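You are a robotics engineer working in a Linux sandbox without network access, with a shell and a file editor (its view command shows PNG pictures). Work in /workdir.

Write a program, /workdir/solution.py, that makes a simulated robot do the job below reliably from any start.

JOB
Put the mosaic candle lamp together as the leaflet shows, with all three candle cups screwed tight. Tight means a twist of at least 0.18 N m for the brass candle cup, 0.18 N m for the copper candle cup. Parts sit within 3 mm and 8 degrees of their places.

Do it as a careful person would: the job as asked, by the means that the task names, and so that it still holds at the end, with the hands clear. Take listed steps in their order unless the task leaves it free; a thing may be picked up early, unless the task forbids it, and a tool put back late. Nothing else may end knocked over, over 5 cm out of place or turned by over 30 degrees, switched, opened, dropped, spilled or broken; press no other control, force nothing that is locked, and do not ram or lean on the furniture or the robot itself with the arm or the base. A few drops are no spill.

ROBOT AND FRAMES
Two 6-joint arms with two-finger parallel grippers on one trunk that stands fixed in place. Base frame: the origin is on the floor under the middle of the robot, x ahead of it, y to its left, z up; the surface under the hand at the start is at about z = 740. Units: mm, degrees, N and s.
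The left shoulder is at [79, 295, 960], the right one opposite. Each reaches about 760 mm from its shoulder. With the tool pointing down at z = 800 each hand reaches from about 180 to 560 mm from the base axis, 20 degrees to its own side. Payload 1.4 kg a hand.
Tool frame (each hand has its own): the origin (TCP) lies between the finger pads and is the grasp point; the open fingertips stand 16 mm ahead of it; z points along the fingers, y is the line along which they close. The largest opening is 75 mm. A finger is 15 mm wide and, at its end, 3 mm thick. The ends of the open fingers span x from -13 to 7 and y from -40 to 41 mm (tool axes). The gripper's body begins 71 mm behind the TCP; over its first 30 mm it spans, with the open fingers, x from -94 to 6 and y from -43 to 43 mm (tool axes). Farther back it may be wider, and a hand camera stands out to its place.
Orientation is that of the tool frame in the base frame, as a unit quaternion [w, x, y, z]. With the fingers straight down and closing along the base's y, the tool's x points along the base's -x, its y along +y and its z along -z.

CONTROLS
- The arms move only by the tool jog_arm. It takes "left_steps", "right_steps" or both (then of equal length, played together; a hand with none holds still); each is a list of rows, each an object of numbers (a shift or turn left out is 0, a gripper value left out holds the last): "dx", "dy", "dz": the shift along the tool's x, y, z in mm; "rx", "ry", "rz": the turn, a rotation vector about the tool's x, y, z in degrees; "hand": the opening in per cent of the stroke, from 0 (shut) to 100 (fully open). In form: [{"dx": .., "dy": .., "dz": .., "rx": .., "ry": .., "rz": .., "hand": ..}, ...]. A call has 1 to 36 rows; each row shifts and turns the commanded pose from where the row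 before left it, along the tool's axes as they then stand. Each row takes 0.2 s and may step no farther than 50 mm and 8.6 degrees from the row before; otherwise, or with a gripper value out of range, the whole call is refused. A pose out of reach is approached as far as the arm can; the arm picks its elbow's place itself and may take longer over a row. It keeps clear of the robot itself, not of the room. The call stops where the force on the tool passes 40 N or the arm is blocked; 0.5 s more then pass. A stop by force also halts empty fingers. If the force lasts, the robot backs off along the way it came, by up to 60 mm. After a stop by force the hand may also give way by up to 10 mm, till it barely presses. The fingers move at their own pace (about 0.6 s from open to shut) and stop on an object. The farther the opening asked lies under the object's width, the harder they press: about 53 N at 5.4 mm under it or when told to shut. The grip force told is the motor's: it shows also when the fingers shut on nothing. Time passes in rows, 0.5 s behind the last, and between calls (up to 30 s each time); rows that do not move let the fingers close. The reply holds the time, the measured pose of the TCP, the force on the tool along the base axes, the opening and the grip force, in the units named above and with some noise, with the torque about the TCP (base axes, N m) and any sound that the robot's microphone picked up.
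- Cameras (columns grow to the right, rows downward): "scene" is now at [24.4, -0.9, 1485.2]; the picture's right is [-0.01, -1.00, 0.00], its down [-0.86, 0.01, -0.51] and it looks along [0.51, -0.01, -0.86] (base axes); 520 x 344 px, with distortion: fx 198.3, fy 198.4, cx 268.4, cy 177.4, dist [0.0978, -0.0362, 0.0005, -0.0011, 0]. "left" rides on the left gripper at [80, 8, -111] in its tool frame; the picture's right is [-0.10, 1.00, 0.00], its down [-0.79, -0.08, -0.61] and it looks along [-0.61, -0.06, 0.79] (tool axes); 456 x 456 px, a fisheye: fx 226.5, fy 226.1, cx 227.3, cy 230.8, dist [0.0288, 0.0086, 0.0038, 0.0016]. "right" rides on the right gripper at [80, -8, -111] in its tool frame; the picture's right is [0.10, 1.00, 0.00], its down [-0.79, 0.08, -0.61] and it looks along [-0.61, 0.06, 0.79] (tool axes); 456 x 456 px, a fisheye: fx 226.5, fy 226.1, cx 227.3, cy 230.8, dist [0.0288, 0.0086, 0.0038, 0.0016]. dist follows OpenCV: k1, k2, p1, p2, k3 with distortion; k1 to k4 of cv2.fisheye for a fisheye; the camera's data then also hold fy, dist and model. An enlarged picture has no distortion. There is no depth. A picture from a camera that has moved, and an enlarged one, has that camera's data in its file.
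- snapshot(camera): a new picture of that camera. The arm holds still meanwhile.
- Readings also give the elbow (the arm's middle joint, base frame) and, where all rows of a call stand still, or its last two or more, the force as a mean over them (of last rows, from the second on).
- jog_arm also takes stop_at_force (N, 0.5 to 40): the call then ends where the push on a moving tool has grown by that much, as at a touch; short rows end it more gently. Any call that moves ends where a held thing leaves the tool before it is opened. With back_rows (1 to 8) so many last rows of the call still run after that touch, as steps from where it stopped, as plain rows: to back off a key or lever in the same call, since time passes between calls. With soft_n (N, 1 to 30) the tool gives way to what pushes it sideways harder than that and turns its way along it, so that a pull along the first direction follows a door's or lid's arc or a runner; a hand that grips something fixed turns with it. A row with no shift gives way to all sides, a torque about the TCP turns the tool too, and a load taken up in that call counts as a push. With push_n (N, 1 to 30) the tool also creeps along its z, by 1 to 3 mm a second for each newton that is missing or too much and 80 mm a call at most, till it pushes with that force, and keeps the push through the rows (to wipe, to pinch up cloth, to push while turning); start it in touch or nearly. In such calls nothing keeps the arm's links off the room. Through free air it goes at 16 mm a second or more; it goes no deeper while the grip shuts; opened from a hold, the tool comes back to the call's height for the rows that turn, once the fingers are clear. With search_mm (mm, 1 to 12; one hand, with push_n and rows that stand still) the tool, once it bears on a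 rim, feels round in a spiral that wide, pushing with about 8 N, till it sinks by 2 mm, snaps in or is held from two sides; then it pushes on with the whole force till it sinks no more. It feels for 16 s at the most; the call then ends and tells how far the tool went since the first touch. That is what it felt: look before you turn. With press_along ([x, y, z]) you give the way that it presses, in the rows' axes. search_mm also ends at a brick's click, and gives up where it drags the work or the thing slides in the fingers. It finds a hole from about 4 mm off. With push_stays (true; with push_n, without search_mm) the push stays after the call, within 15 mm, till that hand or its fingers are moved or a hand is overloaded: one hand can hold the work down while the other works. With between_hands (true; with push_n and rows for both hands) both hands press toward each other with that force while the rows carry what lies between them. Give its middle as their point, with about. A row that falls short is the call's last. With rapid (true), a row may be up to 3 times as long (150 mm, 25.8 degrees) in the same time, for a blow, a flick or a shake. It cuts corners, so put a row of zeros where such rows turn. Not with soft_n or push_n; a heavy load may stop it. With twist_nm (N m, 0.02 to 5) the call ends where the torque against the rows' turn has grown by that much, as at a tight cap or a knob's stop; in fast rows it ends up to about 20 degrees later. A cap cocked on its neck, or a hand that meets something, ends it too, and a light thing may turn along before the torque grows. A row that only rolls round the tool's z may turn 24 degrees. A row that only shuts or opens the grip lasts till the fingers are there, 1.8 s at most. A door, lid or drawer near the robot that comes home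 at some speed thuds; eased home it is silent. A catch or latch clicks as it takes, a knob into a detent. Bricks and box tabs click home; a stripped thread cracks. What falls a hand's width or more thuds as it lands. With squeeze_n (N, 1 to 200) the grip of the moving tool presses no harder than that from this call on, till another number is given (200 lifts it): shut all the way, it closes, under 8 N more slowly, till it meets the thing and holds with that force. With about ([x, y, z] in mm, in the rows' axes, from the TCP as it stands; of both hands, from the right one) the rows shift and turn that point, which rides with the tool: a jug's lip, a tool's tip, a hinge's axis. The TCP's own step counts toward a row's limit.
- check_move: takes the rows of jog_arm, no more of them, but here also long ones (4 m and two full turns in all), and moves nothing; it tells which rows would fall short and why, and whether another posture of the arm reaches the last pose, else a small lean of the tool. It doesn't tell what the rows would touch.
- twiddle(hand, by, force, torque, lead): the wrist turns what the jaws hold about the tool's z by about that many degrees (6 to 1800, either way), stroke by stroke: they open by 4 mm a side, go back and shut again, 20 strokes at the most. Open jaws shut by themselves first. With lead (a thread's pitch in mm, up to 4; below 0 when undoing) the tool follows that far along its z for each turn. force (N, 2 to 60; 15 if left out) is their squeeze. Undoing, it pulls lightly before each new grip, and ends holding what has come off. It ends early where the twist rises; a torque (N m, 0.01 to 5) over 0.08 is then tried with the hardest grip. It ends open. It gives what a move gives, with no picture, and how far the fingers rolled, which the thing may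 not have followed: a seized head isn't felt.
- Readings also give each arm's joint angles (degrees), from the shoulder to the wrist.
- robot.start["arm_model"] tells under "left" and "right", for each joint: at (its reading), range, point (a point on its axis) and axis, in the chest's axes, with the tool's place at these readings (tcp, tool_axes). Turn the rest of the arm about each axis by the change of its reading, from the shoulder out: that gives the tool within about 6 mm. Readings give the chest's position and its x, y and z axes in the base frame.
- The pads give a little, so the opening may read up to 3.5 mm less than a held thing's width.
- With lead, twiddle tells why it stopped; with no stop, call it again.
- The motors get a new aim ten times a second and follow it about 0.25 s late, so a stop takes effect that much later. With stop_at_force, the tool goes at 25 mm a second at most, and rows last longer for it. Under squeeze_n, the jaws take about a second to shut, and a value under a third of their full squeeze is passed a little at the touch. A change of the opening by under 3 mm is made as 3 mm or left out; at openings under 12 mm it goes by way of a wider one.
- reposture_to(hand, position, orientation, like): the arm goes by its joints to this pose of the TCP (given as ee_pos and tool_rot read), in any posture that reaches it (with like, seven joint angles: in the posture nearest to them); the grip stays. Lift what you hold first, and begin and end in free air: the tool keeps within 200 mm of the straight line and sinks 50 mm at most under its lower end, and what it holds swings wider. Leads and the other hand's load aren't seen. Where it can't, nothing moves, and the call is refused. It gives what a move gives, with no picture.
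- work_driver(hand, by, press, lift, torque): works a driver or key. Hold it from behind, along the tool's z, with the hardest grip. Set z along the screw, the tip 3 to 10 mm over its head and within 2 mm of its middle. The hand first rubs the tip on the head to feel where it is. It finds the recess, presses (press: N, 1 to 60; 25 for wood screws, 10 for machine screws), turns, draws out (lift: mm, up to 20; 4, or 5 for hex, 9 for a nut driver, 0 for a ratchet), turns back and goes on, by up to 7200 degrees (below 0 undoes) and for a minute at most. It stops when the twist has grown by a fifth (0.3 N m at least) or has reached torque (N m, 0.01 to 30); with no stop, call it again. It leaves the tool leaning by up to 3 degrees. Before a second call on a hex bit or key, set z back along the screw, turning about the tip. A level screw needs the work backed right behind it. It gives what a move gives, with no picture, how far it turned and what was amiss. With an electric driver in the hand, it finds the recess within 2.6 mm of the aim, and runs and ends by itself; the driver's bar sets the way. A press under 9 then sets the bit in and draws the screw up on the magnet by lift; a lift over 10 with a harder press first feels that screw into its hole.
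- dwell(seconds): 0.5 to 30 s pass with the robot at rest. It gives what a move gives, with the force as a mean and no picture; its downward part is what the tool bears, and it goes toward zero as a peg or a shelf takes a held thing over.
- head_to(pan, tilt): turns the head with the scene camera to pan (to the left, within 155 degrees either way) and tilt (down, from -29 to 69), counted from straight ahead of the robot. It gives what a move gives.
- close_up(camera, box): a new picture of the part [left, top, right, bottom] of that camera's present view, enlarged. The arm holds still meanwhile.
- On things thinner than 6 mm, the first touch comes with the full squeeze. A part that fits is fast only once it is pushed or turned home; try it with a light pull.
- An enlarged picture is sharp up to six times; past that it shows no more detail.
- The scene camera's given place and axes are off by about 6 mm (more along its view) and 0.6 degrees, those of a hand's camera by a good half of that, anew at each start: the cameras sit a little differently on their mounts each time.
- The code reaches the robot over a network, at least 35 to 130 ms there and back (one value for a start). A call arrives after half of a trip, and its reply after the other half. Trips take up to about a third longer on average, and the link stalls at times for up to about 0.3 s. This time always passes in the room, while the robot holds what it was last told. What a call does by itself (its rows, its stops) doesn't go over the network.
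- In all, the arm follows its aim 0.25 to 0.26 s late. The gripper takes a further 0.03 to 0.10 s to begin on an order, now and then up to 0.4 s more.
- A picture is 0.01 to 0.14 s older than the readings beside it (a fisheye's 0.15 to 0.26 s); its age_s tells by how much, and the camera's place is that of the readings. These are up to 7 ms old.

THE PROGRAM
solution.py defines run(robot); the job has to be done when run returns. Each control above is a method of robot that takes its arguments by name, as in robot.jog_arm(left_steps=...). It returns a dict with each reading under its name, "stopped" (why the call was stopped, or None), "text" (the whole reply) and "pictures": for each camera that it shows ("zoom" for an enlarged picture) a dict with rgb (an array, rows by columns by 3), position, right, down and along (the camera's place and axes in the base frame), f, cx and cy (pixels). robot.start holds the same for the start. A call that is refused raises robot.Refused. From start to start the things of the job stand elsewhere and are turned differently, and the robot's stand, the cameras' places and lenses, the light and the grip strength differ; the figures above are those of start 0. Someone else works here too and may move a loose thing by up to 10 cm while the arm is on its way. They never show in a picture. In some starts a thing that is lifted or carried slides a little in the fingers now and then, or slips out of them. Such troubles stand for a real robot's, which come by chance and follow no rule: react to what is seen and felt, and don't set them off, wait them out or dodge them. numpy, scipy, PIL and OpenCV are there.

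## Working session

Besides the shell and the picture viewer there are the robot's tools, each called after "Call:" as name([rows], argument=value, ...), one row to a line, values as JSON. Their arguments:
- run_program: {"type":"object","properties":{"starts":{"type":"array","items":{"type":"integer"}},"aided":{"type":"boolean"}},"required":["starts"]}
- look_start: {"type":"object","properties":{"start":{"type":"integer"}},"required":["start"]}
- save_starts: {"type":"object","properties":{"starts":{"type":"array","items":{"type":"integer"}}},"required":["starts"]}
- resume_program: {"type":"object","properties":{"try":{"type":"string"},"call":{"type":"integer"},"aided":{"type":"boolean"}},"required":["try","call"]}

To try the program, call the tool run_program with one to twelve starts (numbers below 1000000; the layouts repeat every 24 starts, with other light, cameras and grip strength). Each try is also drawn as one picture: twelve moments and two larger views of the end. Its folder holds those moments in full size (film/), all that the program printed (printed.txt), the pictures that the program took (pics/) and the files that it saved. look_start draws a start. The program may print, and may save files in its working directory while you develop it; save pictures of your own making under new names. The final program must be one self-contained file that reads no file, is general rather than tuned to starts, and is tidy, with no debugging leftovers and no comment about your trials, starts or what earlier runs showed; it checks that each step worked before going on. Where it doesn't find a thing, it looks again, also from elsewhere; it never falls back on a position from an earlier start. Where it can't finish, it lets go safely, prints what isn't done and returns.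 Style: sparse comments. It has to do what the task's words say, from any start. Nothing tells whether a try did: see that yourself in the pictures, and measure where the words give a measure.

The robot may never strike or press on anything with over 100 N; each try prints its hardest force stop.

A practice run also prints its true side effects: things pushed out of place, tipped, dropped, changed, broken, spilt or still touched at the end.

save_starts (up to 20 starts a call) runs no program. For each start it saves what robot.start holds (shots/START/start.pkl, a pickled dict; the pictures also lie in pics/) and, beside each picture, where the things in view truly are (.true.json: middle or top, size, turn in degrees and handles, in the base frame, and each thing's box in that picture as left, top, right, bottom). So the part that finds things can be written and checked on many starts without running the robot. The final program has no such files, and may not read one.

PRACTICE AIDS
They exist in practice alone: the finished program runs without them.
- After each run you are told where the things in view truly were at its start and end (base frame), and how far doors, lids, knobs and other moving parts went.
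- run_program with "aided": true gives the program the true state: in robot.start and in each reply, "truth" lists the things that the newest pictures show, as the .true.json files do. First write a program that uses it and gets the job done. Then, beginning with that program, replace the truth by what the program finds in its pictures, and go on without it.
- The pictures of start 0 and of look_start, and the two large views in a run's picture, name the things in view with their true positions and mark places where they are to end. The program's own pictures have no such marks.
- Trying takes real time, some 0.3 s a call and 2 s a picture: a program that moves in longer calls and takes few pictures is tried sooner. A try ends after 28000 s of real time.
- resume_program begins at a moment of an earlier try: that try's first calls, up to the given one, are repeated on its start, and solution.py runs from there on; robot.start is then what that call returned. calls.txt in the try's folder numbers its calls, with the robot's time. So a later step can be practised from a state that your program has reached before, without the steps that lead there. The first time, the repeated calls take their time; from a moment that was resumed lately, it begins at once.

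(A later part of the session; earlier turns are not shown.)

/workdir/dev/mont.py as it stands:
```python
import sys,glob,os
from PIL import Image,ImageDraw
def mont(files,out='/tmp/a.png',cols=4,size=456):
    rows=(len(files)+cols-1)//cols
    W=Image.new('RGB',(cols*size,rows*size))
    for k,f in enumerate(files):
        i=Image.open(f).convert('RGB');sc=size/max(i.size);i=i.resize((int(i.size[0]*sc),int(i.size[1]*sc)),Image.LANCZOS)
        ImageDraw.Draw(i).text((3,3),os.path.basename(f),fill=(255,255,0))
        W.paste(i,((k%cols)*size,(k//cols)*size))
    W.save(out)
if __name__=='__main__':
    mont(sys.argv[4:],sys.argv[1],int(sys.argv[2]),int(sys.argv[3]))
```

```bash
cd /workdir; cat src/80_bench.py src/50_robot.py
```

```text
# ---------------------------------------------------------------- keeping track of the things

FAIR_MATCH, GOOD_MATCH = .38, .55
BERTH = [0, 0, 0, 0, 0, 20, 0, 20]  # widens blocks for a hand that only looks
PLATFORM = (Block((-100, -436, 845), (163, 436, 862)), HERE)
# Poses from which the left hand may look for parts that the head does not see: x, y, heading, tilt.
LOOKOUTS = list(itertools.product((260, 340, 460, 600), (130, 330, 530), (-80, -40, 0, 40, 80), (-20, 0, 30)))


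class Bench(Planner):
    """Moves the arms about in free air and keeps the places of the things up to date."""

    def __init__(self, rig):
        super().__init__(rig)
        self.missing = [Thing(rig.belief, *part) for part in PARTS]
        self.foot, self.top, self.alarms, self.stale = self.missing[0], None, [], True
        self.uncalibrated, self.lookouts_used = list(rig.arms), np.zeros((2, len(LOOKOUTS)))

    def others(self, *skip):
        groups = [solids("leaflet", T) for T in self.leaflets] + [thing.bodies for thing in self.things if thing not in skip]
        return sum(groups, [PLATFORM])

    def travel(self, arm, T, opening=None):
        q, room = arm.solve(T)
        if room < -3:
            raise Trouble(f"the {arm.name} arm cannot reach there")
        if arm.sweep(self.route(arm, q, max(arm.gap, opening or 0)), opening=opening):
            raise Trouble(f"the {arm.name} arm met something")

    def park(self, arm):
        if arm.miss(parking(arm.side)) > 70:
            self.travel(arm, parking(arm.side))

    def use(self, arm):
        self.park(self.rig.arms[arm.side > 0])

    def lose(self, thing):
        self.things.remove(thing)
        self.missing.append(thing)
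        thing.carrier, thing.fitted, self.stale = None, False, True

    def gather(self, chart, region):
        """Looks for the missing parts in a chart."""
        wanted = [(thing.kind, thing.colour) for thing in self.missing]
        for part, base, seat, _ in find(chart, region, wanted, self.others()):
            thing = next(thing for thing in self.missing if (thing.kind, thing.colour) == part)
            thing.put(base, seat, 12)
            fit = Sighting([chart], thing, thing.bodies, thing.middle, self.others())
            if fit.match > .3 and fit.surprise < 2:
                fit.accept()
            self.missing.remove(thing)
            self.things.append(thing)

    def survey(self):
        """Charts the table with the head camera, and with the hands' where that is not enough."""
        head = self.rig.head
        for arm in self.rig.arms:
            self.park(arm)
        wide = head.turn(0, 58)
        chart = Chart([head.close_up(apply(wide.T, np.array([[u - .3, v - .198, 1], [u + .3, v + .198, 1]]) * 800))
                       for v in (-.195, .185) for u in (-.575, 0, .575)])
        if self.top is None:
            self.top = chart.table_top()
            self.leaflets, self.rim = chart.leaflet(self.top), ConvexHull(on_table(*np.nonzero(self.top))[::7, :2]).equations
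        for thing in self.loose() + [thing for thing in self.things if thing is self.foot and len(self.lamp()) < 2]:
            shown = chart.draw(thing.bodies) > 0
            if shown.any() and (chart.valid & (chart.draw(self.others(thing)) == 0))[shown].mean() > .6:
                fit = Sighting([chart], thing, thing.bodies, thing.middle, self.others(thing))
                if fit.match < .3 or chart.solid[shown].mean() < .5:
                    self.lose(thing)
        self.gather(chart, self.top)
        if self.missing and not self.uncalibrated:
            self.scout(chart)
        self.stale = False

    def scout(self, chart):
        """Looks for missing parts with the hands' cameras, each time from where most comes into sight that has not been seen well."""
        cells, arms = np.s_[12::25, 12::25], self.rig.arms
        X = on_table(*np.indices(CHART_SIZE))[cells]
        need = 1.0 * ((X[..., :2] @ self.rim[:, :2].T + self.rim[:, 2]).max(-1) < 50)
        poses = np.array([[pose([x, arm.side * y, 990]) @ aimed(rad(arm.side * yaw), rad(tilt)) for x, y, yaw, tilt in LOOKOUTS] for arm in arms])
        sights = np.zeros(poses.shape[:2] + need.shape, bool)
        for a, arm in enumerate(arms):
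            view = arm.blind_view()
            for k in np.flatnonzero(effort(arm, poses[a], STROKE, self.rows() + BERTH, [0]) < 5):
                M = arm.tool @ inv(poses[a, k])
                shown = view.shows(apply(M, X.reshape(-1, 3))).reshape(need.shape) & (norm(X - apply(inv(M), view.eye), axis=-1) < 520)
                sights[a, k] = morph(shown, cv2.MORPH_ERODE, disc(1))
        for _ in range(8):
            need[morph(chart.valid & (chart.draw(self.others()) == 0), cv2.MORPH_ERODE, disc(25))[cells]] /= 8
            gains = (sights * need).sum((2, 3)) / 2 ** self.lookouts_used
            a, k = np.unravel_index(gains.argmax(), gains.shape)
            need[sights[a, k]] /= 2
            self.lookouts_used[a, k] += 1
            self.use(arms[a])
            self.travel(arms[a], poses[a, k])
            chart = Chart([arms[a].snapshot()])
            self.gather(chart, self.top | chart.table_top())
            if not self.missing:
                return

    def glance(self, arm, spot):
        """Makes sure that nothing unknown lies near the spot."""
        chart = Chart([arm.snapshot()])
        bare = self.top & chart.valid & ~morph(chart.draw(self.others()), cv2.MORPH_DILATE, disc(14))
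        if 2 * (bare & chart.solid).sum() >= bare.sum():
            return
        X = on_table(*np.nonzero(morph(bare & chart.solid, cv2.MORPH_OPEN, disc(5))))
        near = norm(X[:, :2] - spot[:2], axis=1) < 170
        for alarm in self.alarms:
            near &= norm(X - alarm, axis=1) > 25
        if near.any():
            self.alarms += list(X[near][::max(1, near.sum() // 20)])
            self.stale = True
            raise Trouble("something has been moved")

    def look(self, arm, thing, riders=(), frame=None, pivot=None, tries=2):
        """Takes a close look at a thing and what rides on it, and gives its pose as seen."""
        group = [thing, *riders]
        frame, pivot = (thing.corners(), thing.middle) if frame is None else (frame, pivot)
        turns = rad([0, -10, 10, -20, 20] if thing.lying else [0, -4, 4, -8, 8] if thing.kind == "bar" and not thing.fitted else [0])
        for attempt in range(tries):
            if attempt:
                thing.loosen(7)
            search = min(3 + 3 * np.sqrt(np.diag(thing.spread(arm.blind_view(), pivot)[1])[:3].max()), 32)
            view = arm.close_up((frame[:, None] + box_corners(-search, search)).reshape(-1, 3))
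            bodies, others = [body for each in group for body in each.bodies], self.others(*group)
            fit = max((Sighting([view], thing, bodies, pivot, others, search, nudge(np.r_[np.zeros(5), turn], pivot)) for turn in turns),
                      key=lambda fit: fit.match - .01 * fit.surprise)
            if fit.match > (FAIR_MATCH if norm(fit.found[:3]) < 8 else GOOD_MATCH) and fit.count > 40 and fit.surprise < 5:
                return fit.accept()
        return None

    def sight(self, arm, thing):
        """As look, for a thing that has to be there."""
        seen = self.look(arm, thing)
        if seen is None:
            if not thing.fitted:
                self.lose(thing)
            raise Trouble(f"the {thing} is not where it was")
        return seen

    def facing_right(self, arm, thing):
        """Checks which end of a lying part is which, and puts that right."""
        view = arm.close_up(thing.corners(8))
        flips = [nudge(np.r_[np.zeros(5), turn], thing.middle) @ thing.T for turn in (0, np.pi)]
        fits = [Fit([view], solids(thing.kind, T), thing.middle, (4, 4, 1, .01, .01, .2), 8, self.others(thing)) for T in flips]
        wrong = fits[1].match > max(fits[0].match, FAIR_MATCH)
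        if wrong:
            thing.put(fits[1].M @ flips[1] @ inv(thing.seat), thing.seat)
        return not wrong

    def in_hand(self, arm):
        """Measures how the load sits between the fingers; tells whether it was seen there."""
        thing, tool = arm.load, arm.tool
        axes, pads = np.kron(np.eye(2), tool[:3, :3]), apply(tool, [0, 0, 6])
        turns = [np.zeros(3), *(rad(a) * tool[:3, 1] for a in (-40, -20, 20, 40)), *(rad(a) * EZ for a in (-18, 18))]
        slips = [up(-drop) @ nudge(np.r_[0, 0, 0, turn], pads) for drop in (0, 15, 30) for turn in turns]
        for slide, guesses in ((3, slips[:1]), (10, slips)) if arm.gap > 4 else ():
            view = arm.close_up(np.vstack([apply(slip, thing.corners(slide + 2)) for slip in guesses[::len(turns)]]))
            doubt = axes @ np.diag(np.square([slide, 1.5, slide, slide / 100, slide / 50, slide / 100])) @ axes.T
            fit = max((Fit([view], solids(thing.kind, slip @ thing.T), pads, doubt, slide + 1) for slip in guesses),
                      key=lambda fit: fit.match * (fit.count > 40))
            if fit.match > GOOD_MATCH:
                thing.seat = inv(tool) @ fit.M @ fit.bodies[0][1]
                return True
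        return False

    def square_rod(self, doubt=np.inf):
        """Measures how the square part of the rod is turned; doubt is how many degrees the belief may be off."""
        foot, offs = self.foot, np.arange(-45, 45)
        turns, scores = heading(foot.T[:3, 0]) + rad(offs), -(offs / doubt) ** 2 / 20
        for arm, yaws in itertools.product(self.nearest_arms(foot), (range(-30, 31, 15), (-75, -60, 60, 75), (-120, -90, 90, 120))):
            if self.viewpoint([arm], foot, yaws, [15, 30, 45, 60], [120, 160, 200, 240]):
                seen = self.sight(arm, foot)
                scores += rod_scores(arm.close_up(apply(seen, box_corners([-12, -12, 82], [12, 12, 146]))), seen[:3, 3], turns)
                best = scores.argmax()
                self.rig.belief.reset(foot.slot[2:], turns[best], .01)
                if scores[best] > scores[np.abs(wrap(offs - offs[best], 90)) > 6].max() + .15:
                    return

    def nearest_arms(self, thing):
        return sorted(self.rig.arms, key=lambda arm: norm(thing.middle - shoulder(arm.side)))

    def viewpoint(self, arms, thing, yaws, tilts, heights):
        """Takes the first of the arms that can get there to a safe pose from which its camera shows the thing."""
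        poses = np.array([pose([*thing.middle[:2], thing.T[2, 3] + height]) @ spin(2, rad(yaw)) @ pose([back, 0, 0]) @ aimed(0, rad(tilt))
                          for yaw in yaws for tilt in tilts for height in heights
                          for back in [100 - (height + 100) * np.tan(rad(min(tilt + 25, 55)))]])
        for arm in arms:
            costs = effort(arm, poses, 60, self.rows() + BERTH, [0], 2)
            if costs.min() < NEVER:
                self.use(arm)
                self.travel(arm, poses[costs.argmin()], 60)
                return arm
        return None

    def calibrate(self, arm):
        """Looks at a few things from several postures, to learn how arm and camera are off."""
        marks = sorted((thing for thing in self.loose() if thing.kind not in ("cup", "bar")),
                       key=lambda thing: norm(thing.middle[:2] - [430, 250 * arm.side]))
        for yaw, tilt in ((0, 0), (-80, -22), (80, -22), (0, 45), (80, 20), (-80, 20)):
            if any(self.viewpoint([arm], mark, [yaw - 15, yaw, yaw + 15], [tilt], [150, 190]) for mark in marks[:4]):
                if not yaw and not tilt:
                    Fingers(arm).learn(arm)
                view = arm.blind_view()
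                shown = [thing for thing in marks if view.shows(thing.corners(10), 50).all()
                         and len(outline(view, thing.bodies, self.others(thing))) > .7 * len(outline(view, thing.bodies))]
                for thing in sorted(shown, key=lambda thing: norm(thing.middle - view.eye))[:3]:
                    if self.look(arm, thing) is None:
                        marks.remove(thing)
                        self.lose(thing)


# ---------------------------------------------------------------- arms and cameras

STROKE = 75.0


class Rig:
    """The link to the robot, with its newest readings."""

    def __init__(self, robot):
        self.robot, self.reply, self.belief = robot, robot.start, Belief()
        self.arms = [Arm(self, name) for name in SIDE]
        self.head = Head(self)

    def call(self, name, **arguments):
        try:
            reply = getattr(self.robot, name)(**arguments)
        except self.robot.Refused as refusal:
            raise Trouble(f"{name} refused: {refusal}") from None
        if "left_ee_pos" in reply:
            self.reply = reply
            for arm in self.arms:
                arm.read = arm.bias @ arm.reported
        return reply


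class Camera:
    """Takes pictures and places them where the camera is believed to be."""

    def view(self, picture):
        view = View(picture, screens=self.screens())
        view.slot, view.model = self.slot, self.model()
        view.T = view.model(self.rig.belief.x[self.slot])
        return view

    def blind_view(self):
        return self.view(self.sample)

    def snapshot(self, box=None):
        if box is None:
            picture = self.rig.call("snapshot", camera=self.name)["pictures"][self.name]
        else:
            picture = self.rig.call("close_up", camera=self.name, box=[int(b) for b in box])["pictures"]["zoom"]
        self.read = View(picture).T @ inv(self.mount)
        return self.view(picture)

    def close_up(self, points):
        wide = self.blind_view()
        U = wide.project(points)
        half = np.clip(((U.max(0) - U.min(0)) / wide.size).max() / 2, 1 / 12, .36) * wide.size
        middle = np.clip((U.max(0) + U.min(0)) / 2, half + 1, wide.size - half - 1)
        return self.snapshot(np.r_[middle - half, middle + half])


class Head(Camera):
    def __init__(self, rig):
        self.rig, self.name, self.sample = rig, "scene", rig.reply["pictures"]["scene"]
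        self.read, self.mount, self.slot = View(self.sample).T, HERE, rig.belief.add(np.zeros(6), SCENE_DOUBT)

    def model(self):
        read = self.read
        return lambda x: read @ nudge(x, np.zeros(3))

    def screens(self):
        return []

    def turn(self, pan, tilt):
        self.rig.call("head_to", pan=pan, tilt=tilt)
        self.rig.call("dwell", seconds=.5)
        return self.snapshot()


class Arm(Camera):
    def __init__(self, rig, name):
        self.rig, self.name, self.side, self.sample = rig, name, SIDE[name], rig.reply["pictures"][name]
        belief, camera = rig.belief, View(self.sample).T
        self.mount = pose(LENS * [1, self.side, 1], (inv(self.reported) @ camera)[:3, :3])
        self.read = self.aim = camera @ inv(self.mount)
        self.bias, self.slack, self.way_out = pose((self.read - self.reported)[:3, 3]), HERE, (0, STROKE)
        self.load, self.width, self.picked_at, self.fumbles = None, 0, None, 0
        self.slot = belief.add(ARM_GUESS, ARM_DOUBT)
        # The readings are truest in the middle of the arm's own side of the table.
        middle = pose([430, 300 * self.side, 800]) @ DOWN
        q = joints(self.side, middle)[0]
        H = belief.slopes(self.slot, lambda x: true_tool(self.side, q, x), middle[:3, 3])[:3]
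        belief.learn(H, H @ belief.P @ H.T + 9 * np.eye(3), (middle - true_tool(self.side, q, self.errors))[:3, 3], 0)

    def reading(self, key):
        return self.rig.reply[f"{self.name}_{key}"]

    @property
    def reported(self):
        return pose(self.reading("ee_pos"), Rotation.from_quat(np.roll(self.reading("tool_rot"), -1)).as_matrix())

    @property
    def q(self):
        return joints(self.side, self.read)[0]

    @property
    def gap(self):
        return self.reading("finger_gap")

    @property
    def push(self):
        return self.reading("wrist_force")[2]

    @property
    def errors(self):
        return self.rig.belief.x[self.slot]

    @property
    def tool(self):
        return true_tool(self.side, self.q, self.errors)

    def model(self):
        q = self.q
        return lambda x: true_tool(self.side, q, x) @ nudge(x[14:], self.mount[:3, 3]) @ self.mount

    def screens(self):
        return gripper_screens(self.tool, self.gap)

    def solve(self, T):
        """Joint readings at which the tool truly stands at T, and the room left to the limits."""
        x = self.errors
        q, room = joints(self.side, inv(nudge(x[8:14], shoulder(self.side))) @ T, lambda q: droop(self.side, q, x))
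        return q, room

    def reading_at(self, T):
        return frames(self.side, self.solve(T)[0])[6]

    def play(self, path, opening=None, rest=1, **options):
        """Commands these poses (as read) row by row; tells why it stopped early, if it did."""
        path = np.array([self.aim, *path])
        steps = inv(path[:-1]) @ path[1:]
        rows = [dict(zip(("dx", "dy", "dz", "rx", "ry", "rz"), map(float, [*s[:3, 3], *deg(rotvec(s))]))) for s in steps]
        rows += [{"dz": 0.0} for _ in range(rest)]
        if opening is not None:
            rows[0]["hand"] = float(np.clip(opening / STROKE, 0, 1) * 100)
        for first in range(0, len(rows), 36):
            stopped = self.rig.call("jog_arm", **{self.name + "_steps": rows[first:first + 36]}, **options)["stopped"]
            if stopped:
                break
        self.aim = self.read if stopped or "push_n" in options else path[-1]
        return stopped

    def shift(self, start, end, pace=25, **options):
        """Moves the command along a straight line by as much as takes the tool from start to end."""
        count = int(max(norm((end - start)[:3, 3]) / pace, deg(norm(rotvec(inv(start) @ end))) / 7)) + 1
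        path = self.reading_at(between(start, end, np.arange(count + 1) / count))
        return self.play(path[1:] @ inv(path[0]) @ self.aim, **options)

    def line(self, T, **options):
        return self.shift(self.tool, T, **options)

    def miss(self, T):
        d = inv(T) @ self.tool
        return norm(d[:3, 3]) + deg(norm(rotvec(d)))

    def settle(self, T, within=1.0, tries=5):
        for _ in range(tries):
            if self.miss(T) < within:
                break
            self.line(T)

    def lower(self, goal, step=3, steer=1.0):
        """Sinks to the goal, or till something bears the hand; tells how far above the goal it stays."""
        strain, sent = 0, 0
        while True:
            T = self.tool
            height = (T - goal)[2, 3]
            if height < .7:
                return height
            drop = np.clip(height, 2, step if steer == 1 else np.clip(height / 4 - 2, step, 9))
            stopped = self.shift(T, up(-drop) @ between(T, up(height) @ goal, steer), rest=2)
            sent += drop
            strain = max(0, strain + drop - 1.3 * (T - self.tool)[2, 3]) * (sent > 6)
            if stopped or strain > np.interp(self.push, [2, 3, 8, 9, 14], [9, 3, 3, .5, -.1]):
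                self.shift(T, up(0 if stopped else max(strain, self.push / 3)) @ T)
                return (self.tool - goal)[2, 3]

    def roll(self, T, by, sink=0, **options):
        """Turns the tool from T about its own z, by degrees."""
        share = np.linspace(0, 1, int(abs(by) / 8.3) + 2)
        q = self.solve(up(-sink * np.sqrt(share)) @ T @ spin(2, rad(by) * share))[0]
        return self.play(frames(self.side, q[1:] - q[0] + joints(self.side, self.aim)[0])[6], **options)

    def sweep(self, stations, **options):
        """Moves through these joint angles."""
        path, q = [], self.q
        for goal in stations:
            count = 1
            while True:
                poses = frames(self.side, np.linspace(q, goal, count + 1))[6]
                steps = inv(poses[:-1]) @ poses[1:]
                if norm(steps[:, :3, 3], axis=1).max() < 36 and deg(norm(rotvec(steps), axis=1)).max() < 7.5:
                    break
                count += 1
            path, q = [*path, *poses[1:]], goal
        lag = between(inv(self.read) @ self.aim, HERE, np.minimum(np.arange(1, len(path) + 1) / 6, 1))
        stopped = self.play(np.array(path) @ lag, rest=3, **options)
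        self.aim = between(self.aim, self.read, .3)
        return stopped

    def fingers(self, opening, **options):
        self.play([], opening, **options)
```

```bash
cd /workdir; cat dev/trace_.py | head -120; grep -n "" runs/038_start1025/notes.txt | awk -F: '$1>0' | grep -n -B30 -A14 "STOP 508" | cut -c1-220
```

```text
from exp import *
import lib
def wrap_method(cls,name,after):
    f=getattr(cls,name)
    def g(self,*a,**k):
        r=f(self,*a,**k);after(self,r,*a,**k);return r
    setattr(cls,name,g)
STATE=dict(n=0,tap=None,pics=True)
def calls(): return len(STATE['tap'].log)-1+STATE.get('base',0)
_init=Fit.__init__
def fit_init(self,views,bodies,pivot,prior,search=0,fixed=(),moving=(),start=HERE):
    _init(self,views,bodies,pivot,prior,search,fixed,moving,start)
    if isinstance(views[0],Chart): return
    fr=sys._getframe(1)
    while fr.f_code.co_name in('__init__','<listcomp>'): fr=fr.f_back
    who=fr.f_code.co_name;th=fr.f_locals.get('thing','')
    STATE['n']+=1;tag='%04d_%d_%s'%(calls(),STATE['n'],who)
    say('  fit',tag,th,'m%.2f'%self.match,'n',self.count,'s%.0f'%search,tw(twist(self.M,self.pivot)))
    if STATE['pics'] and who!='square_rod':
        os.makedirs('fits',exist_ok=True)
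        im=draw(views[0],moved(self.M,bodies),list(fixed)+moved(self.M,moving),sc=1.5);cv2.imwrite('fits/'+tag+'.jpg',im[...,::-1],[1,80])
Fit.__init__=fit_init
_lower=Arm.lower
def lower(self,goal,*a,**k):
    rec=[];sh=self.shift
    def shift(A,B,**o):
        z=self.tool[2,3];r=sh(A,B,**o);rec.append('%.1f/%.1f'%((A-B)[2,3],z-self.tool[2,3]));return r
    self.shift=shift
    try: r=_lower(self,goal,*a,**k)
    finally: del self.shift
    say('  lower',calls(),' '.join(rec),'left %.1f'%r,'miss',tw(twist(self.tool@inv(goal),goal[:3,3])),'F',self.reading('wrist_force'));return r
Arm.lower=lower
def tl(T): return '%d/%d'%(deg(heading(-T[:3,0])),-deg(np.arcsin(T[2,0])))
def truth_of(thing):
    tr=[t for t in STATE['tap'].truth or [] if kind_of(t['name'])==thing.kind]
    if not tr: return None
    t=min(tr,key=lambda t:norm(np.array(t['centre'])-thing.middle));return np.round(np.array(t['centre'])-thing.middle,1),t['yaw'],t['tilt']
def before(cls,name,fn):
    f=getattr(cls,name)
    def g(self,*a,**k):
        fn(self,*a,**k);return f(self,*a,**k)
    setattr(cls,name,g)
before(Hands,'take',lambda s,t,m:say('TAKE',calls(),t,t.middle.round(),m.arm.name,tl(t.T@m.hold),'>',tl(m.place if m.place.ndim==2 else m.place[-1]),m.goal[:3,3].round(),'w',m.grip.width,'cost %.0f'%m.cost))
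wrap_method(Hands,'take',lambda s,r,t,m:say('  took','gap',m.arm.gap,'truth',truth_of(t)))
wrap_method(Hands,'set_down',lambda s,r,t,m:say('  set',t,'truth',truth_of(t)))
wrap_method(Bench,'in_hand',lambda s,r,a:say('  seat',r,'gap',a.gap,'mid',apply(a.load.seat,[0,0,HEIGHT[a.load.kind]/2]),'lean %.1f'%lean(a.load.T)))
wrap_method(Bench,'survey',lambda s,r:say('SURVEY',calls(),len(s.things),'missing',[str(t) for t in s.missing]))
_ti=Trouble.__init__
Trouble.__init__=lambda s,*a:(_ti(s,*a),say('TROUBLE',calls(),*a))[0]
wrap_method(Job,'key_bar',lambda s,r,*a:say('  KEYED',calls(),r[1],deg(heading(s.foot.T[:3,0])),truth_of(s.foot)))
def checkpoint(job,name):
    rig=job.rig;tap=rig.robot;rig.robot=None;pickle.dump((job,calls()),open(f'state_{name}.pkl','wb'));rig.robot=tap;say('CHECKPOINT',name,'call',calls())
def begin(robot,path=None,pics=True):
    tap=STATE['tap']=Tap(robot);STATE['pics']=pics
    if path is None: return tap,None
    job,STATE['base']=pickle.load(open(path,'rb'));job.rig.robot=tap;job.__dict__.setdefault('stale',False);[a.__dict__.setdefault('way_out',(0,75)) for a in job.rig.arms];return tap,job
def _seek(s,r,a): say('  seek',calls(),[l for l in s.rig.reply['text'].split('\n') if 'first touch' in l or 'felt' in l],'gap',a.gap)
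wrap_method(Job,'seek',_seek)
wrap_method(Bench,'square_rod',lambda s,r,*a:say('  square',calls(),a,deg(heading(s.foot.T[:3,0])),truth_of(s.foot)))
def lamp_truth(job):
    tr=STATE['tap'].truth or [];f=[t for t in tr if 'foot' in t['name']]
    if f: say('  LAMP',f[0]['centre'],f[0]['yaw'],f[0]['tilt'],[(kind_of(t['name']),*np.round(np.array(t['centre'])-[*f[0]['centre'][:2],740],1).tolist(),t['tilt']) for t in tr if t['centre'][2]>775 and norm(np.array(t['centre'][:2])-f[0]['centre'][:2])<115 and t is not f[0]])
def _slide(s,t,m): STATE['mark']=len(STATE['tap'].log)
def _slid(s,r,t,m):
    h=m.arm.name;L=[r for n,a,r in STATE['tap'].log[STATE['mark']:] if n=='jog_arm' and r[h+'_grip_force']>5]
    if L:
        T0=tool_of(L[0],h);say('  slid',' | '.join('z%.0f t%.0f F%.0f,%.0f'%((tool_of(r,h)-T0)[2,3],lean(tool_of(r,h)@inv(T0)),np.hypot(*r[h+'_wrist_force'][:2]),r[h+'_wrist_force'][2]) for r in L[::2]),'goal',m.goal[:2,3],deg(heading(m.goal[:3,0])),'is',t.T[:2,3],truth_of(t))
before(Hands,'slide',_slide);wrap_method(Hands,'slide',_slid)
def _insp(s,r,arm,t,side,z): say('  inspect',calls(),t,None if r[0] is None else (r[1][:3,3].round(1),round(float(lean(r[1])),1)))
wrap_method(Job,'inspect',_insp)
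def _tight(s,r,arm,T):
    L=STATE['tap'].log[-(int(r[1]-8)//5+2):];say('  tighten',r,[x[2][arm.name+'_ft_torque'][2] for x in L],apply(inv(arm.tool),T[:3,3]).round(1))
wrap_method(Job,'tighten',_tight)
def _roll(s,r,T,by,*a,**k):
    if by>60: say('  stroke',by,'Mz',s.reading('ft_torque')[2],apply(inv(s.tool),T[:3,3]).round(1),'gap',s.gap,s.reading('grip_force'))
wrap_method(Arm,'roll',_roll)
_adv=Job.advance
def advance(job):
    import traceback
    try: _adv(job)
    except Trouble: raise
    except Exception: say('CRASH',traceback.format_exc());raise
    lamp_truth(job);name='%02d%s'%(job.done,'u%d'%len(job.uncalibrated) if not job.foot.fitted else 's' if job.slack_cup else '')
    say('TIME',job.rig.reply['time']);checkpoint(job,name)
Job.advance=advance
def finish(tap,job):
    try: job.assemble();say('DONE')
    except Trouble as t: say('GAVE UP',t)
    finally:
        try: job.withdraw();lamp_truth(job)
        finally: tap.save()
242-242:  fit 0460_154_<genexpr> brass bar m0.80 n 351 s4 [-0.23  1.2  -0.24 -0.48 -0.14 -0.06]
243-243:  fit 0460_155_<genexpr> brass bar m0.79 n 352 s4 [-0.19  1.07 -4.87 -0.26 -0.04 -0.05]
244-244:  fit 0460_156_<genexpr> brass bar m0.75 n 354 s4 [-0.04  0.76 -8.83  0.64  0.28 -0.06]
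245-245:  fit 0460_157_<genexpr> brass bar m0.57 n 357 s4 [ 0.8  -0.96 -7.9  -2.23 -0.76  0.11]
246-246:  inspect 460 brass bar (array([ 1.2, -0.2, -0.2]), 0.5)
247-247:TIME 663.7
248-248:CHECKPOINT 03 call 460
249-249:TAKE 460 brass column [613. -35. 762.] right 29/42 > 70/42 [460. 100. 740.] w 28 cost 19
250-250:  fit 0462_158_<genexpr> brass column m0.92 n 266 s7 [-0.66 -1.46  0.37  0.01 -0.06 -0.01]
251-251:  fit 0465_159_<genexpr> brass column m0.92 n 369 s6 [-0.61 -0.66  0.26  0.04 -0.11 -0.01]
252-252:  fit 0467_160_<genexpr> brass column m0.88 n 446 s6 [-1.43  0.81  0.3   0.05 -0.13 -0.02]
253-253:  lower 471 4.0/4.8 2.7/1.9 2.0/2.2 left -1.4 miss [ 1.09 -0.6  -1.4   0.07 -0.26  0.12] F [-3.7, -0.7, 0.9]
254-254:  took gap 25.4 truth None
255-255:  fit 0474_161_<genexpr> brass column m0.79 n 377 s4 [ 1.21 -0.21  0.21  0.06 -0.14  0.1 ]
256-256:  seat True gap 25.4 mid [-2.5  -1.33 -3.26] lean 0.4
257-257:  fit 0477_162_<genexpr> brass column m0.84 n 380 s4 [-0.92 -1.01 -2.8  -0.19 -0.11 -0.05]
258-258:  seat True gap 25.4 mid [ 0.27 -0.79 -1.96] lean 1.7
259-259:  fit 0480_163_<genexpr> brass column m0.80 n 380 s4 [ 0.06  0.05 -0.05 -0.02  0.03  0.01]
260-260:  seat True gap 25.4 mid [ 0.06 -0.61 -2.14] lean 0.5
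261-261:  lower 488 3.0/2.8 3.0/4.9 3.0/2.0 3.0/1.6 3.0/2.1 3.0/0.8 -3.5/-1.1 left 6.4 miss [ 1.35  2.17  6.43  0.47 -0.46  0.  ] F [1.6, 1.2, 0.1]
262-262:  fit 0491_164_<genexpr> brass column m0.91 n 253 s10 [ 1.04 -0.67  1.13  0.03  0.05 -0.02]
263-263:  set brass column truth None
264-264:TAKE 491 brass column [462. 102. 762.] left -60/15 > -57/15 [330.  27. 854.] w 28 cost 10
265-265:  fit 0494_165_<genexpr> brass column m0.75 n 361 s7 [ 0.91  1.3   0.34  0.04 -0.15 -0.02]
266-266:  fit 0498_166_<genexpr> brass column m0.73 n 427 s6 [ 0.67  0.81  0.32  0.03 -0.14 -0.01]
267-267:  fit 0501_167_<genexpr> brass column m0.79 n 458 s6 [-0.68 -0.13  0.1   0.04 -0.09 -0.  ]
268-268:  lower 504 4.0/3.6 4.0/4.0 left 0.4 miss [0.27 0.41 0.44 0.   0.12 0.32] F [-1.9, 0.4, 0.9]
269-269:  took gap 25.0 truth None
270-270:  fit 0507_168_<genexpr> brass column m0.77 n 363 s4 [-1.53  1.74  0.83 -0.55  0.36  0.02]
271-271:  seat True gap 25.0 mid [ 3.12 -0.64 -0.99] lean 0.5
272:272:   STOP 508 jog_arm stopped in row 6 (left hand): the held thing left the tool; the commanded pose is now the measured one
273-273:TROUBLE 508 the left arm met something
274-274:SURVEY 519 17 missing []
275-275:TIME 744.5
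276-276:CHECKPOINT 03 call 519
277-277:TROUBLE 519 no way to move the brass column
278-278:TROUBLE 519 no way to move the brass column
279-279:TROUBLE 519 no way to move the brass column
280-280:TROUBLE 519 no way to move the brass column
281-281:TROUBLE 519 no way to move the brass column
282-282:TROUBLE 519 no way to move the brass column
283-283:TROUBLE 519 no way to move the brass column
284-284:TROUBLE 519 no way to move the brass column
285-285:TROUBLE 519 no way to move the brass column
286-286:TROUBLE 519 no way to move the brass column
```

```bash
cd /workdir; grep -B14 -A60 "STOP 301" runs/038_start1029/notes.txt | cut -c1-220
```

```text
  fit 0289_70_<genexpr> brass bell m0.70 n 335 s4 [ 0.27 -0.75  3.05  0.34 -0.13  0.02]
  fit 0289_71_<genexpr> brass bell m0.70 n 336 s4 [-0.32 -1.2   2.72  0.35 -0.03  0.  ]
  fit 0289_72_<genexpr> brass bell m0.71 n 336 s4 [-0.33 -1.18 -2.05  0.34 -0.01  0.  ]
  fit 0289_73_<genexpr> brass bell m0.70 n 336 s4 [-0.34 -1.17 -6.86  0.33 -0.01  0.  ]
  fit 0289_74_<genexpr> brass bell m0.70 n 337 s4 [ -0.34  -1.16 -12.62   0.31  -0.01  -0.  ]
  inspect 289 brass bell (array([-1.3,  0.1,  2.9]), 0.3)
TIME 446.1
CHECKPOINT 01 call 289
TAKE 289 painted ball [412. 439. 762.] left 119/-19 > 69/-19 [290.  59. 798.] w 50 cost 10
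  fit 0291_75_<genexpr> painted ball m0.88 n 594 s6 [-0.3   1.12 -0.81  0.27  0.04 -0.01]
  fit 0294_76_<genexpr> painted ball m0.83 n 574 s6 [-0.21 -0.3  -0.26  0.23  0.04 -0.01]
  fit 0296_77_<genexpr> painted ball m0.82 n 516 s6 [-0.73 -1.06 -1.67 -0.03 -0.01 -0.02]
  lower 299 4.0/5.0 4.0/4.3 left -0.2 miss [-0.09 -0.19 -0.21  0.08  0.15 -0.08] F [-0.4, -0.7, 1.6]
  took gap 48.0 truth None
   STOP 301 jog_arm stopped in row 10 (left hand): the held thing left the tool; the commanded pose is now the measured one
  seat False gap 2.8 mid [ 1.28  0.   -0.23] lean 0.1
TROUBLE 301 the painted ball has slipped
SURVEY 312 17 missing []
TIME 470.4
CHECKPOINT 01 call 312
TAKE 312 painted ball [368. 433. 762.] left 129/-29 > 69/-29 [290.  59. 798.] w 50 cost 10
  fit 0314_78_<genexpr> painted ball m0.26 n 528 s8 [-0.02 -0.23 -0.2   0.01 -0.01 -0.  ]
  fit 0315_79_<genexpr> painted ball m0.37 n 314 s25 [-0.15 -0.17 -0.14  0.   -0.   -0.  ]
TROUBLE 315 the painted ball is not where it was
SURVEY 326 17 missing []
TIME 484.4
CHECKPOINT 01 call 326
TAKE 326 painted ball [368. 433. 762.] left -70/-14 > 69/-14 [290.  59. 798.] w 50 cost 10
  fit 0328_80_<genexpr> painted ball m0.30 n 594 s8 [-0.01 -0.31  0.32  0.04 -0.03  0.01]
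  fit 0329_81_<genexpr> painted ball m0.40 n 356 s25 [-0.17 -0.27  0.14  0.01 -0.03  0.  ]
  fit 0332_82_<genexpr> painted ball m0.35 n 596 s6 [-0.48  0.81  0.93  0.   -0.04  0.01]
  fit 0333_83_<genexpr> painted ball m0.48 n 324 s24 [-0.08  0.7   0.15  0.   -0.02  0.  ]
  fit 0335_84_<genexpr> painted ball m0.31 n 516 s6 [-0.29 -0.35 -0.65  0.02 -0.06  0.01]
  fit 0336_85_<genexpr> painted ball m0.50 n 255 s24 [-0.56 -0.3  -0.69 -0.02 -0.02  0.  ]
  lower 339 4.0/3.4 4.0/3.7 left 0.7 miss [-0.6  -0.03  0.67  0.2   0.17 -0.2 ] F [0.5, 0.1, 0.2]
  took gap 48.2 truth None
  fit 0342_86_<genexpr> painted ball m0.38 n 490 s4 [ 0.18 -1.94  1.4  -0.42 -0.72 -0.  ]
  fit 0343_87_<genexpr> painted ball m0.46 n 374 s11 [ 0.24 -2.08  1.26 -2.09 -1.56 -1.02]
  fit 0343_88_<genexpr> painted ball m0.43 n 369 s11 [ 1.32 -5.8   1.92 -1.45  1.92 -2.55]
  fit 0343_89_<genexpr> painted ball m0.40 n 432 s11 [ 2.   -3.61  2.81 -5.37 -4.43  1.1 ]
  fit 0343_90_<genexpr> painted ball m0.39 n 356 s11 [ 0.18 -0.23  2.44 -1.84 -0.99 -0.24]
  fit 0343_91_<genexpr> painted ball m0.38 n 338 s11 [-1.25  1.06 -1.85  0.49  1.2   0.89]
  fit 0343_92_<genexpr> painted ball m0.47 n 381 s11 [ 0.27 -2.09  1.6  -4.43 -1.49  0.78]
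  fit 0343_93_<genexpr> painted ball m0.47 n 369 s11 [ 0.24 -2.24  1.09 -1.11 -1.25 -0.94]
  fit 0343_94_<genexpr> painted ball m0.26 n 337 s11 [ 4.39 -4.2  -1.42 -5.14 -7.46  0.4 ]
  fit 0343_95_<genexpr> painted ball m0.27 n 300 s11 [ 1.08 -8.43  0.89 -3.57  4.58  1.21]
  fit 0343_96_<genexpr> painted ball m0.26 n 359 s11 [ 5.15 -4.83  4.43 -5.81 -5.52 -2.82]
  fit 0343_97_<genexpr> painted ball m0.32 n 313 s11 [ 0.65 -2.62  0.03 -1.   -1.45 -0.41]
  fit 0343_98_<genexpr> painted ball m0.31 n 290 s11 [ 3.18 -2.92 -0.85  3.1  -3.71  2.47]
  fit 0343_99_<genexpr> painted ball m0.29 n 351 s11 [ 4.21 -4.68 -3.6  -6.76 -3.4   1.62]
  fit 0343_100_<genexpr> painted ball m0.28 n 357 s11 [ 4.23 -5.05 -4.03 -7.15 -3.48  0.23]
  fit 0343_101_<genexpr> painted ball m0.21 n 275 s11 [ 5.68 -4.89  1.29  2.43 -2.72  0.22]
  fit 0343_102_<genexpr> painted ball m0.26 n 274 s11 [ 4.05 -6.45  4.5   0.57 -7.34 -4.14]
  fit 0343_103_<genexpr> painted ball m0.26 n 329 s11 [ 3.57 -6.    3.79 -4.98 -7.44 -1.16]
  fit 0343_104_<genexpr> painted ball m0.30 n 286 s11 [ 2.84 -5.58  1.61 -1.25 -5.56  0.84]
  fit 0343_105_<genexpr> painted ball m0.33 n 270 s11 [ 0.09 -4.99 -3.43 -0.93  6.13 -4.87]
  fit 0343_106_<genexpr> painted ball m0.21 n 273 s11 [ 5.62 -4.18  3.33  3.74 -2.51  0.2 ]
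  fit 0343_107_<genexpr> painted ball m0.23 n 280 s11 [ 5.02 -4.43  2.22  1.76 -4.34  0.03]
  seat False gap 48.2 mid [1.06 0.   0.56] lean 0.3
TROUBLE 343 the painted ball has slipped
  fit 0345_108_<genexpr> painted ball m0.40 n 490 s4 [ 0.21 -1.97  1.33 -0.58 -1.01 -0.05]
  fit 0346_109_<genexpr> painted ball m0.46 n 380 s11 [ 0.2  -2.3   1.48 -4.35 -1.34  0.82]
  fit 0346_110_<genexpr> painted ball m0.43 n 374 s11 [ 1.27 -5.74  2.11 -1.27  2.08 -2.38]
  fit 0346_111_<genexpr> painted ball m0.41 n 433 s11 [ 1.87 -3.69  2.95 -6.21 -3.99  0.81]
  fit 0346_112_<genexpr> painted ball m0.41 n 356 s11 [ 0.44 -0.22  2.56 -2.49 -2.79 -0.38]
  fit 0346_113_<genexpr> painted ball m0.38 n 334 s11 [-1.24  1.01 -2.22  0.51  1.36  1.19]
  fit 0346_114_<genexpr> painted ball m0.47 n 380 s11 [ 0.29 -2.1   1.56 -4.33 -1.53  0.7 ]
  fit 0346_115_<genexpr> painted ball m0.46 n 380 s11 [ 0.23 -2.43  1.43 -3.95 -1.5   0.09]
  fit 0346_116_<genexpr> painted ball m0.27 n 357 s11 [ 4.97 -4.07 -1.92 -6.89 -4.23  0.37]
  fit 0346_117_<genexpr> painted ball m0.27 n 294 s11 [ 0.99 -8.69  0.59 -4.54  4.89  0.85]
  fit 0346_118_<genexpr> painted ball m0.28 n 352 s11 [ 5.89 -7.1   1.32 -2.17 -5.03 -2.56]
  fit 0346_119_<genexpr> painted ball m0.30 n 314 s11 [ 0.77 -2.58  0.01 -1.42 -0.58 -0.36]
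  fit 0346_120_<genexpr> painted ball m0.31 n 286 s11 [-0.39 -0.25 -1.81 -2.04  1.83  0.45]
  fit 0346_121_<genexpr> painted ball m0.28 n 357 s11 [ 4.99 -4.34 -2.99 -8.06 -2.5  -1.25]
  fit 0346_122_<genexpr> painted ball m0.30 n 342 s11 [ 3.96 -4.85 -4.31 -5.7  -1.5   1.06]
```

```bash
cd /workdir; ls runs/038_start1029/fits | grep -E "^03(14|28|35|42)" ; python3 dev/mont.py /tmp/m.png 4 380 runs/038_start1029/fits/0314_78* runs/038_start1029/fits/0328_80* runs/038_start1029/fits/0335_84* runs/038_start1029/fits/0342_86* runs/038_start1029/fits/0296_77*; ls runs/038_start1029 | head -30; tail -c 1500 runs/038_start1029/printed.txt
```

```text
0314_78_<genexpr>.jpg
0328_80_<genexpr>.jpg
0335_84_<genexpr>.jpg
0342_86_<genexpr>.jpg
calls.txt
film
film.png
fits
log.pkl
notes.txt
pics
printed.txt
solution.py
state_00.pkl
state_00u0.pkl
state_00u1.pkl
state_00u2.pkl
state_01.pkl
```

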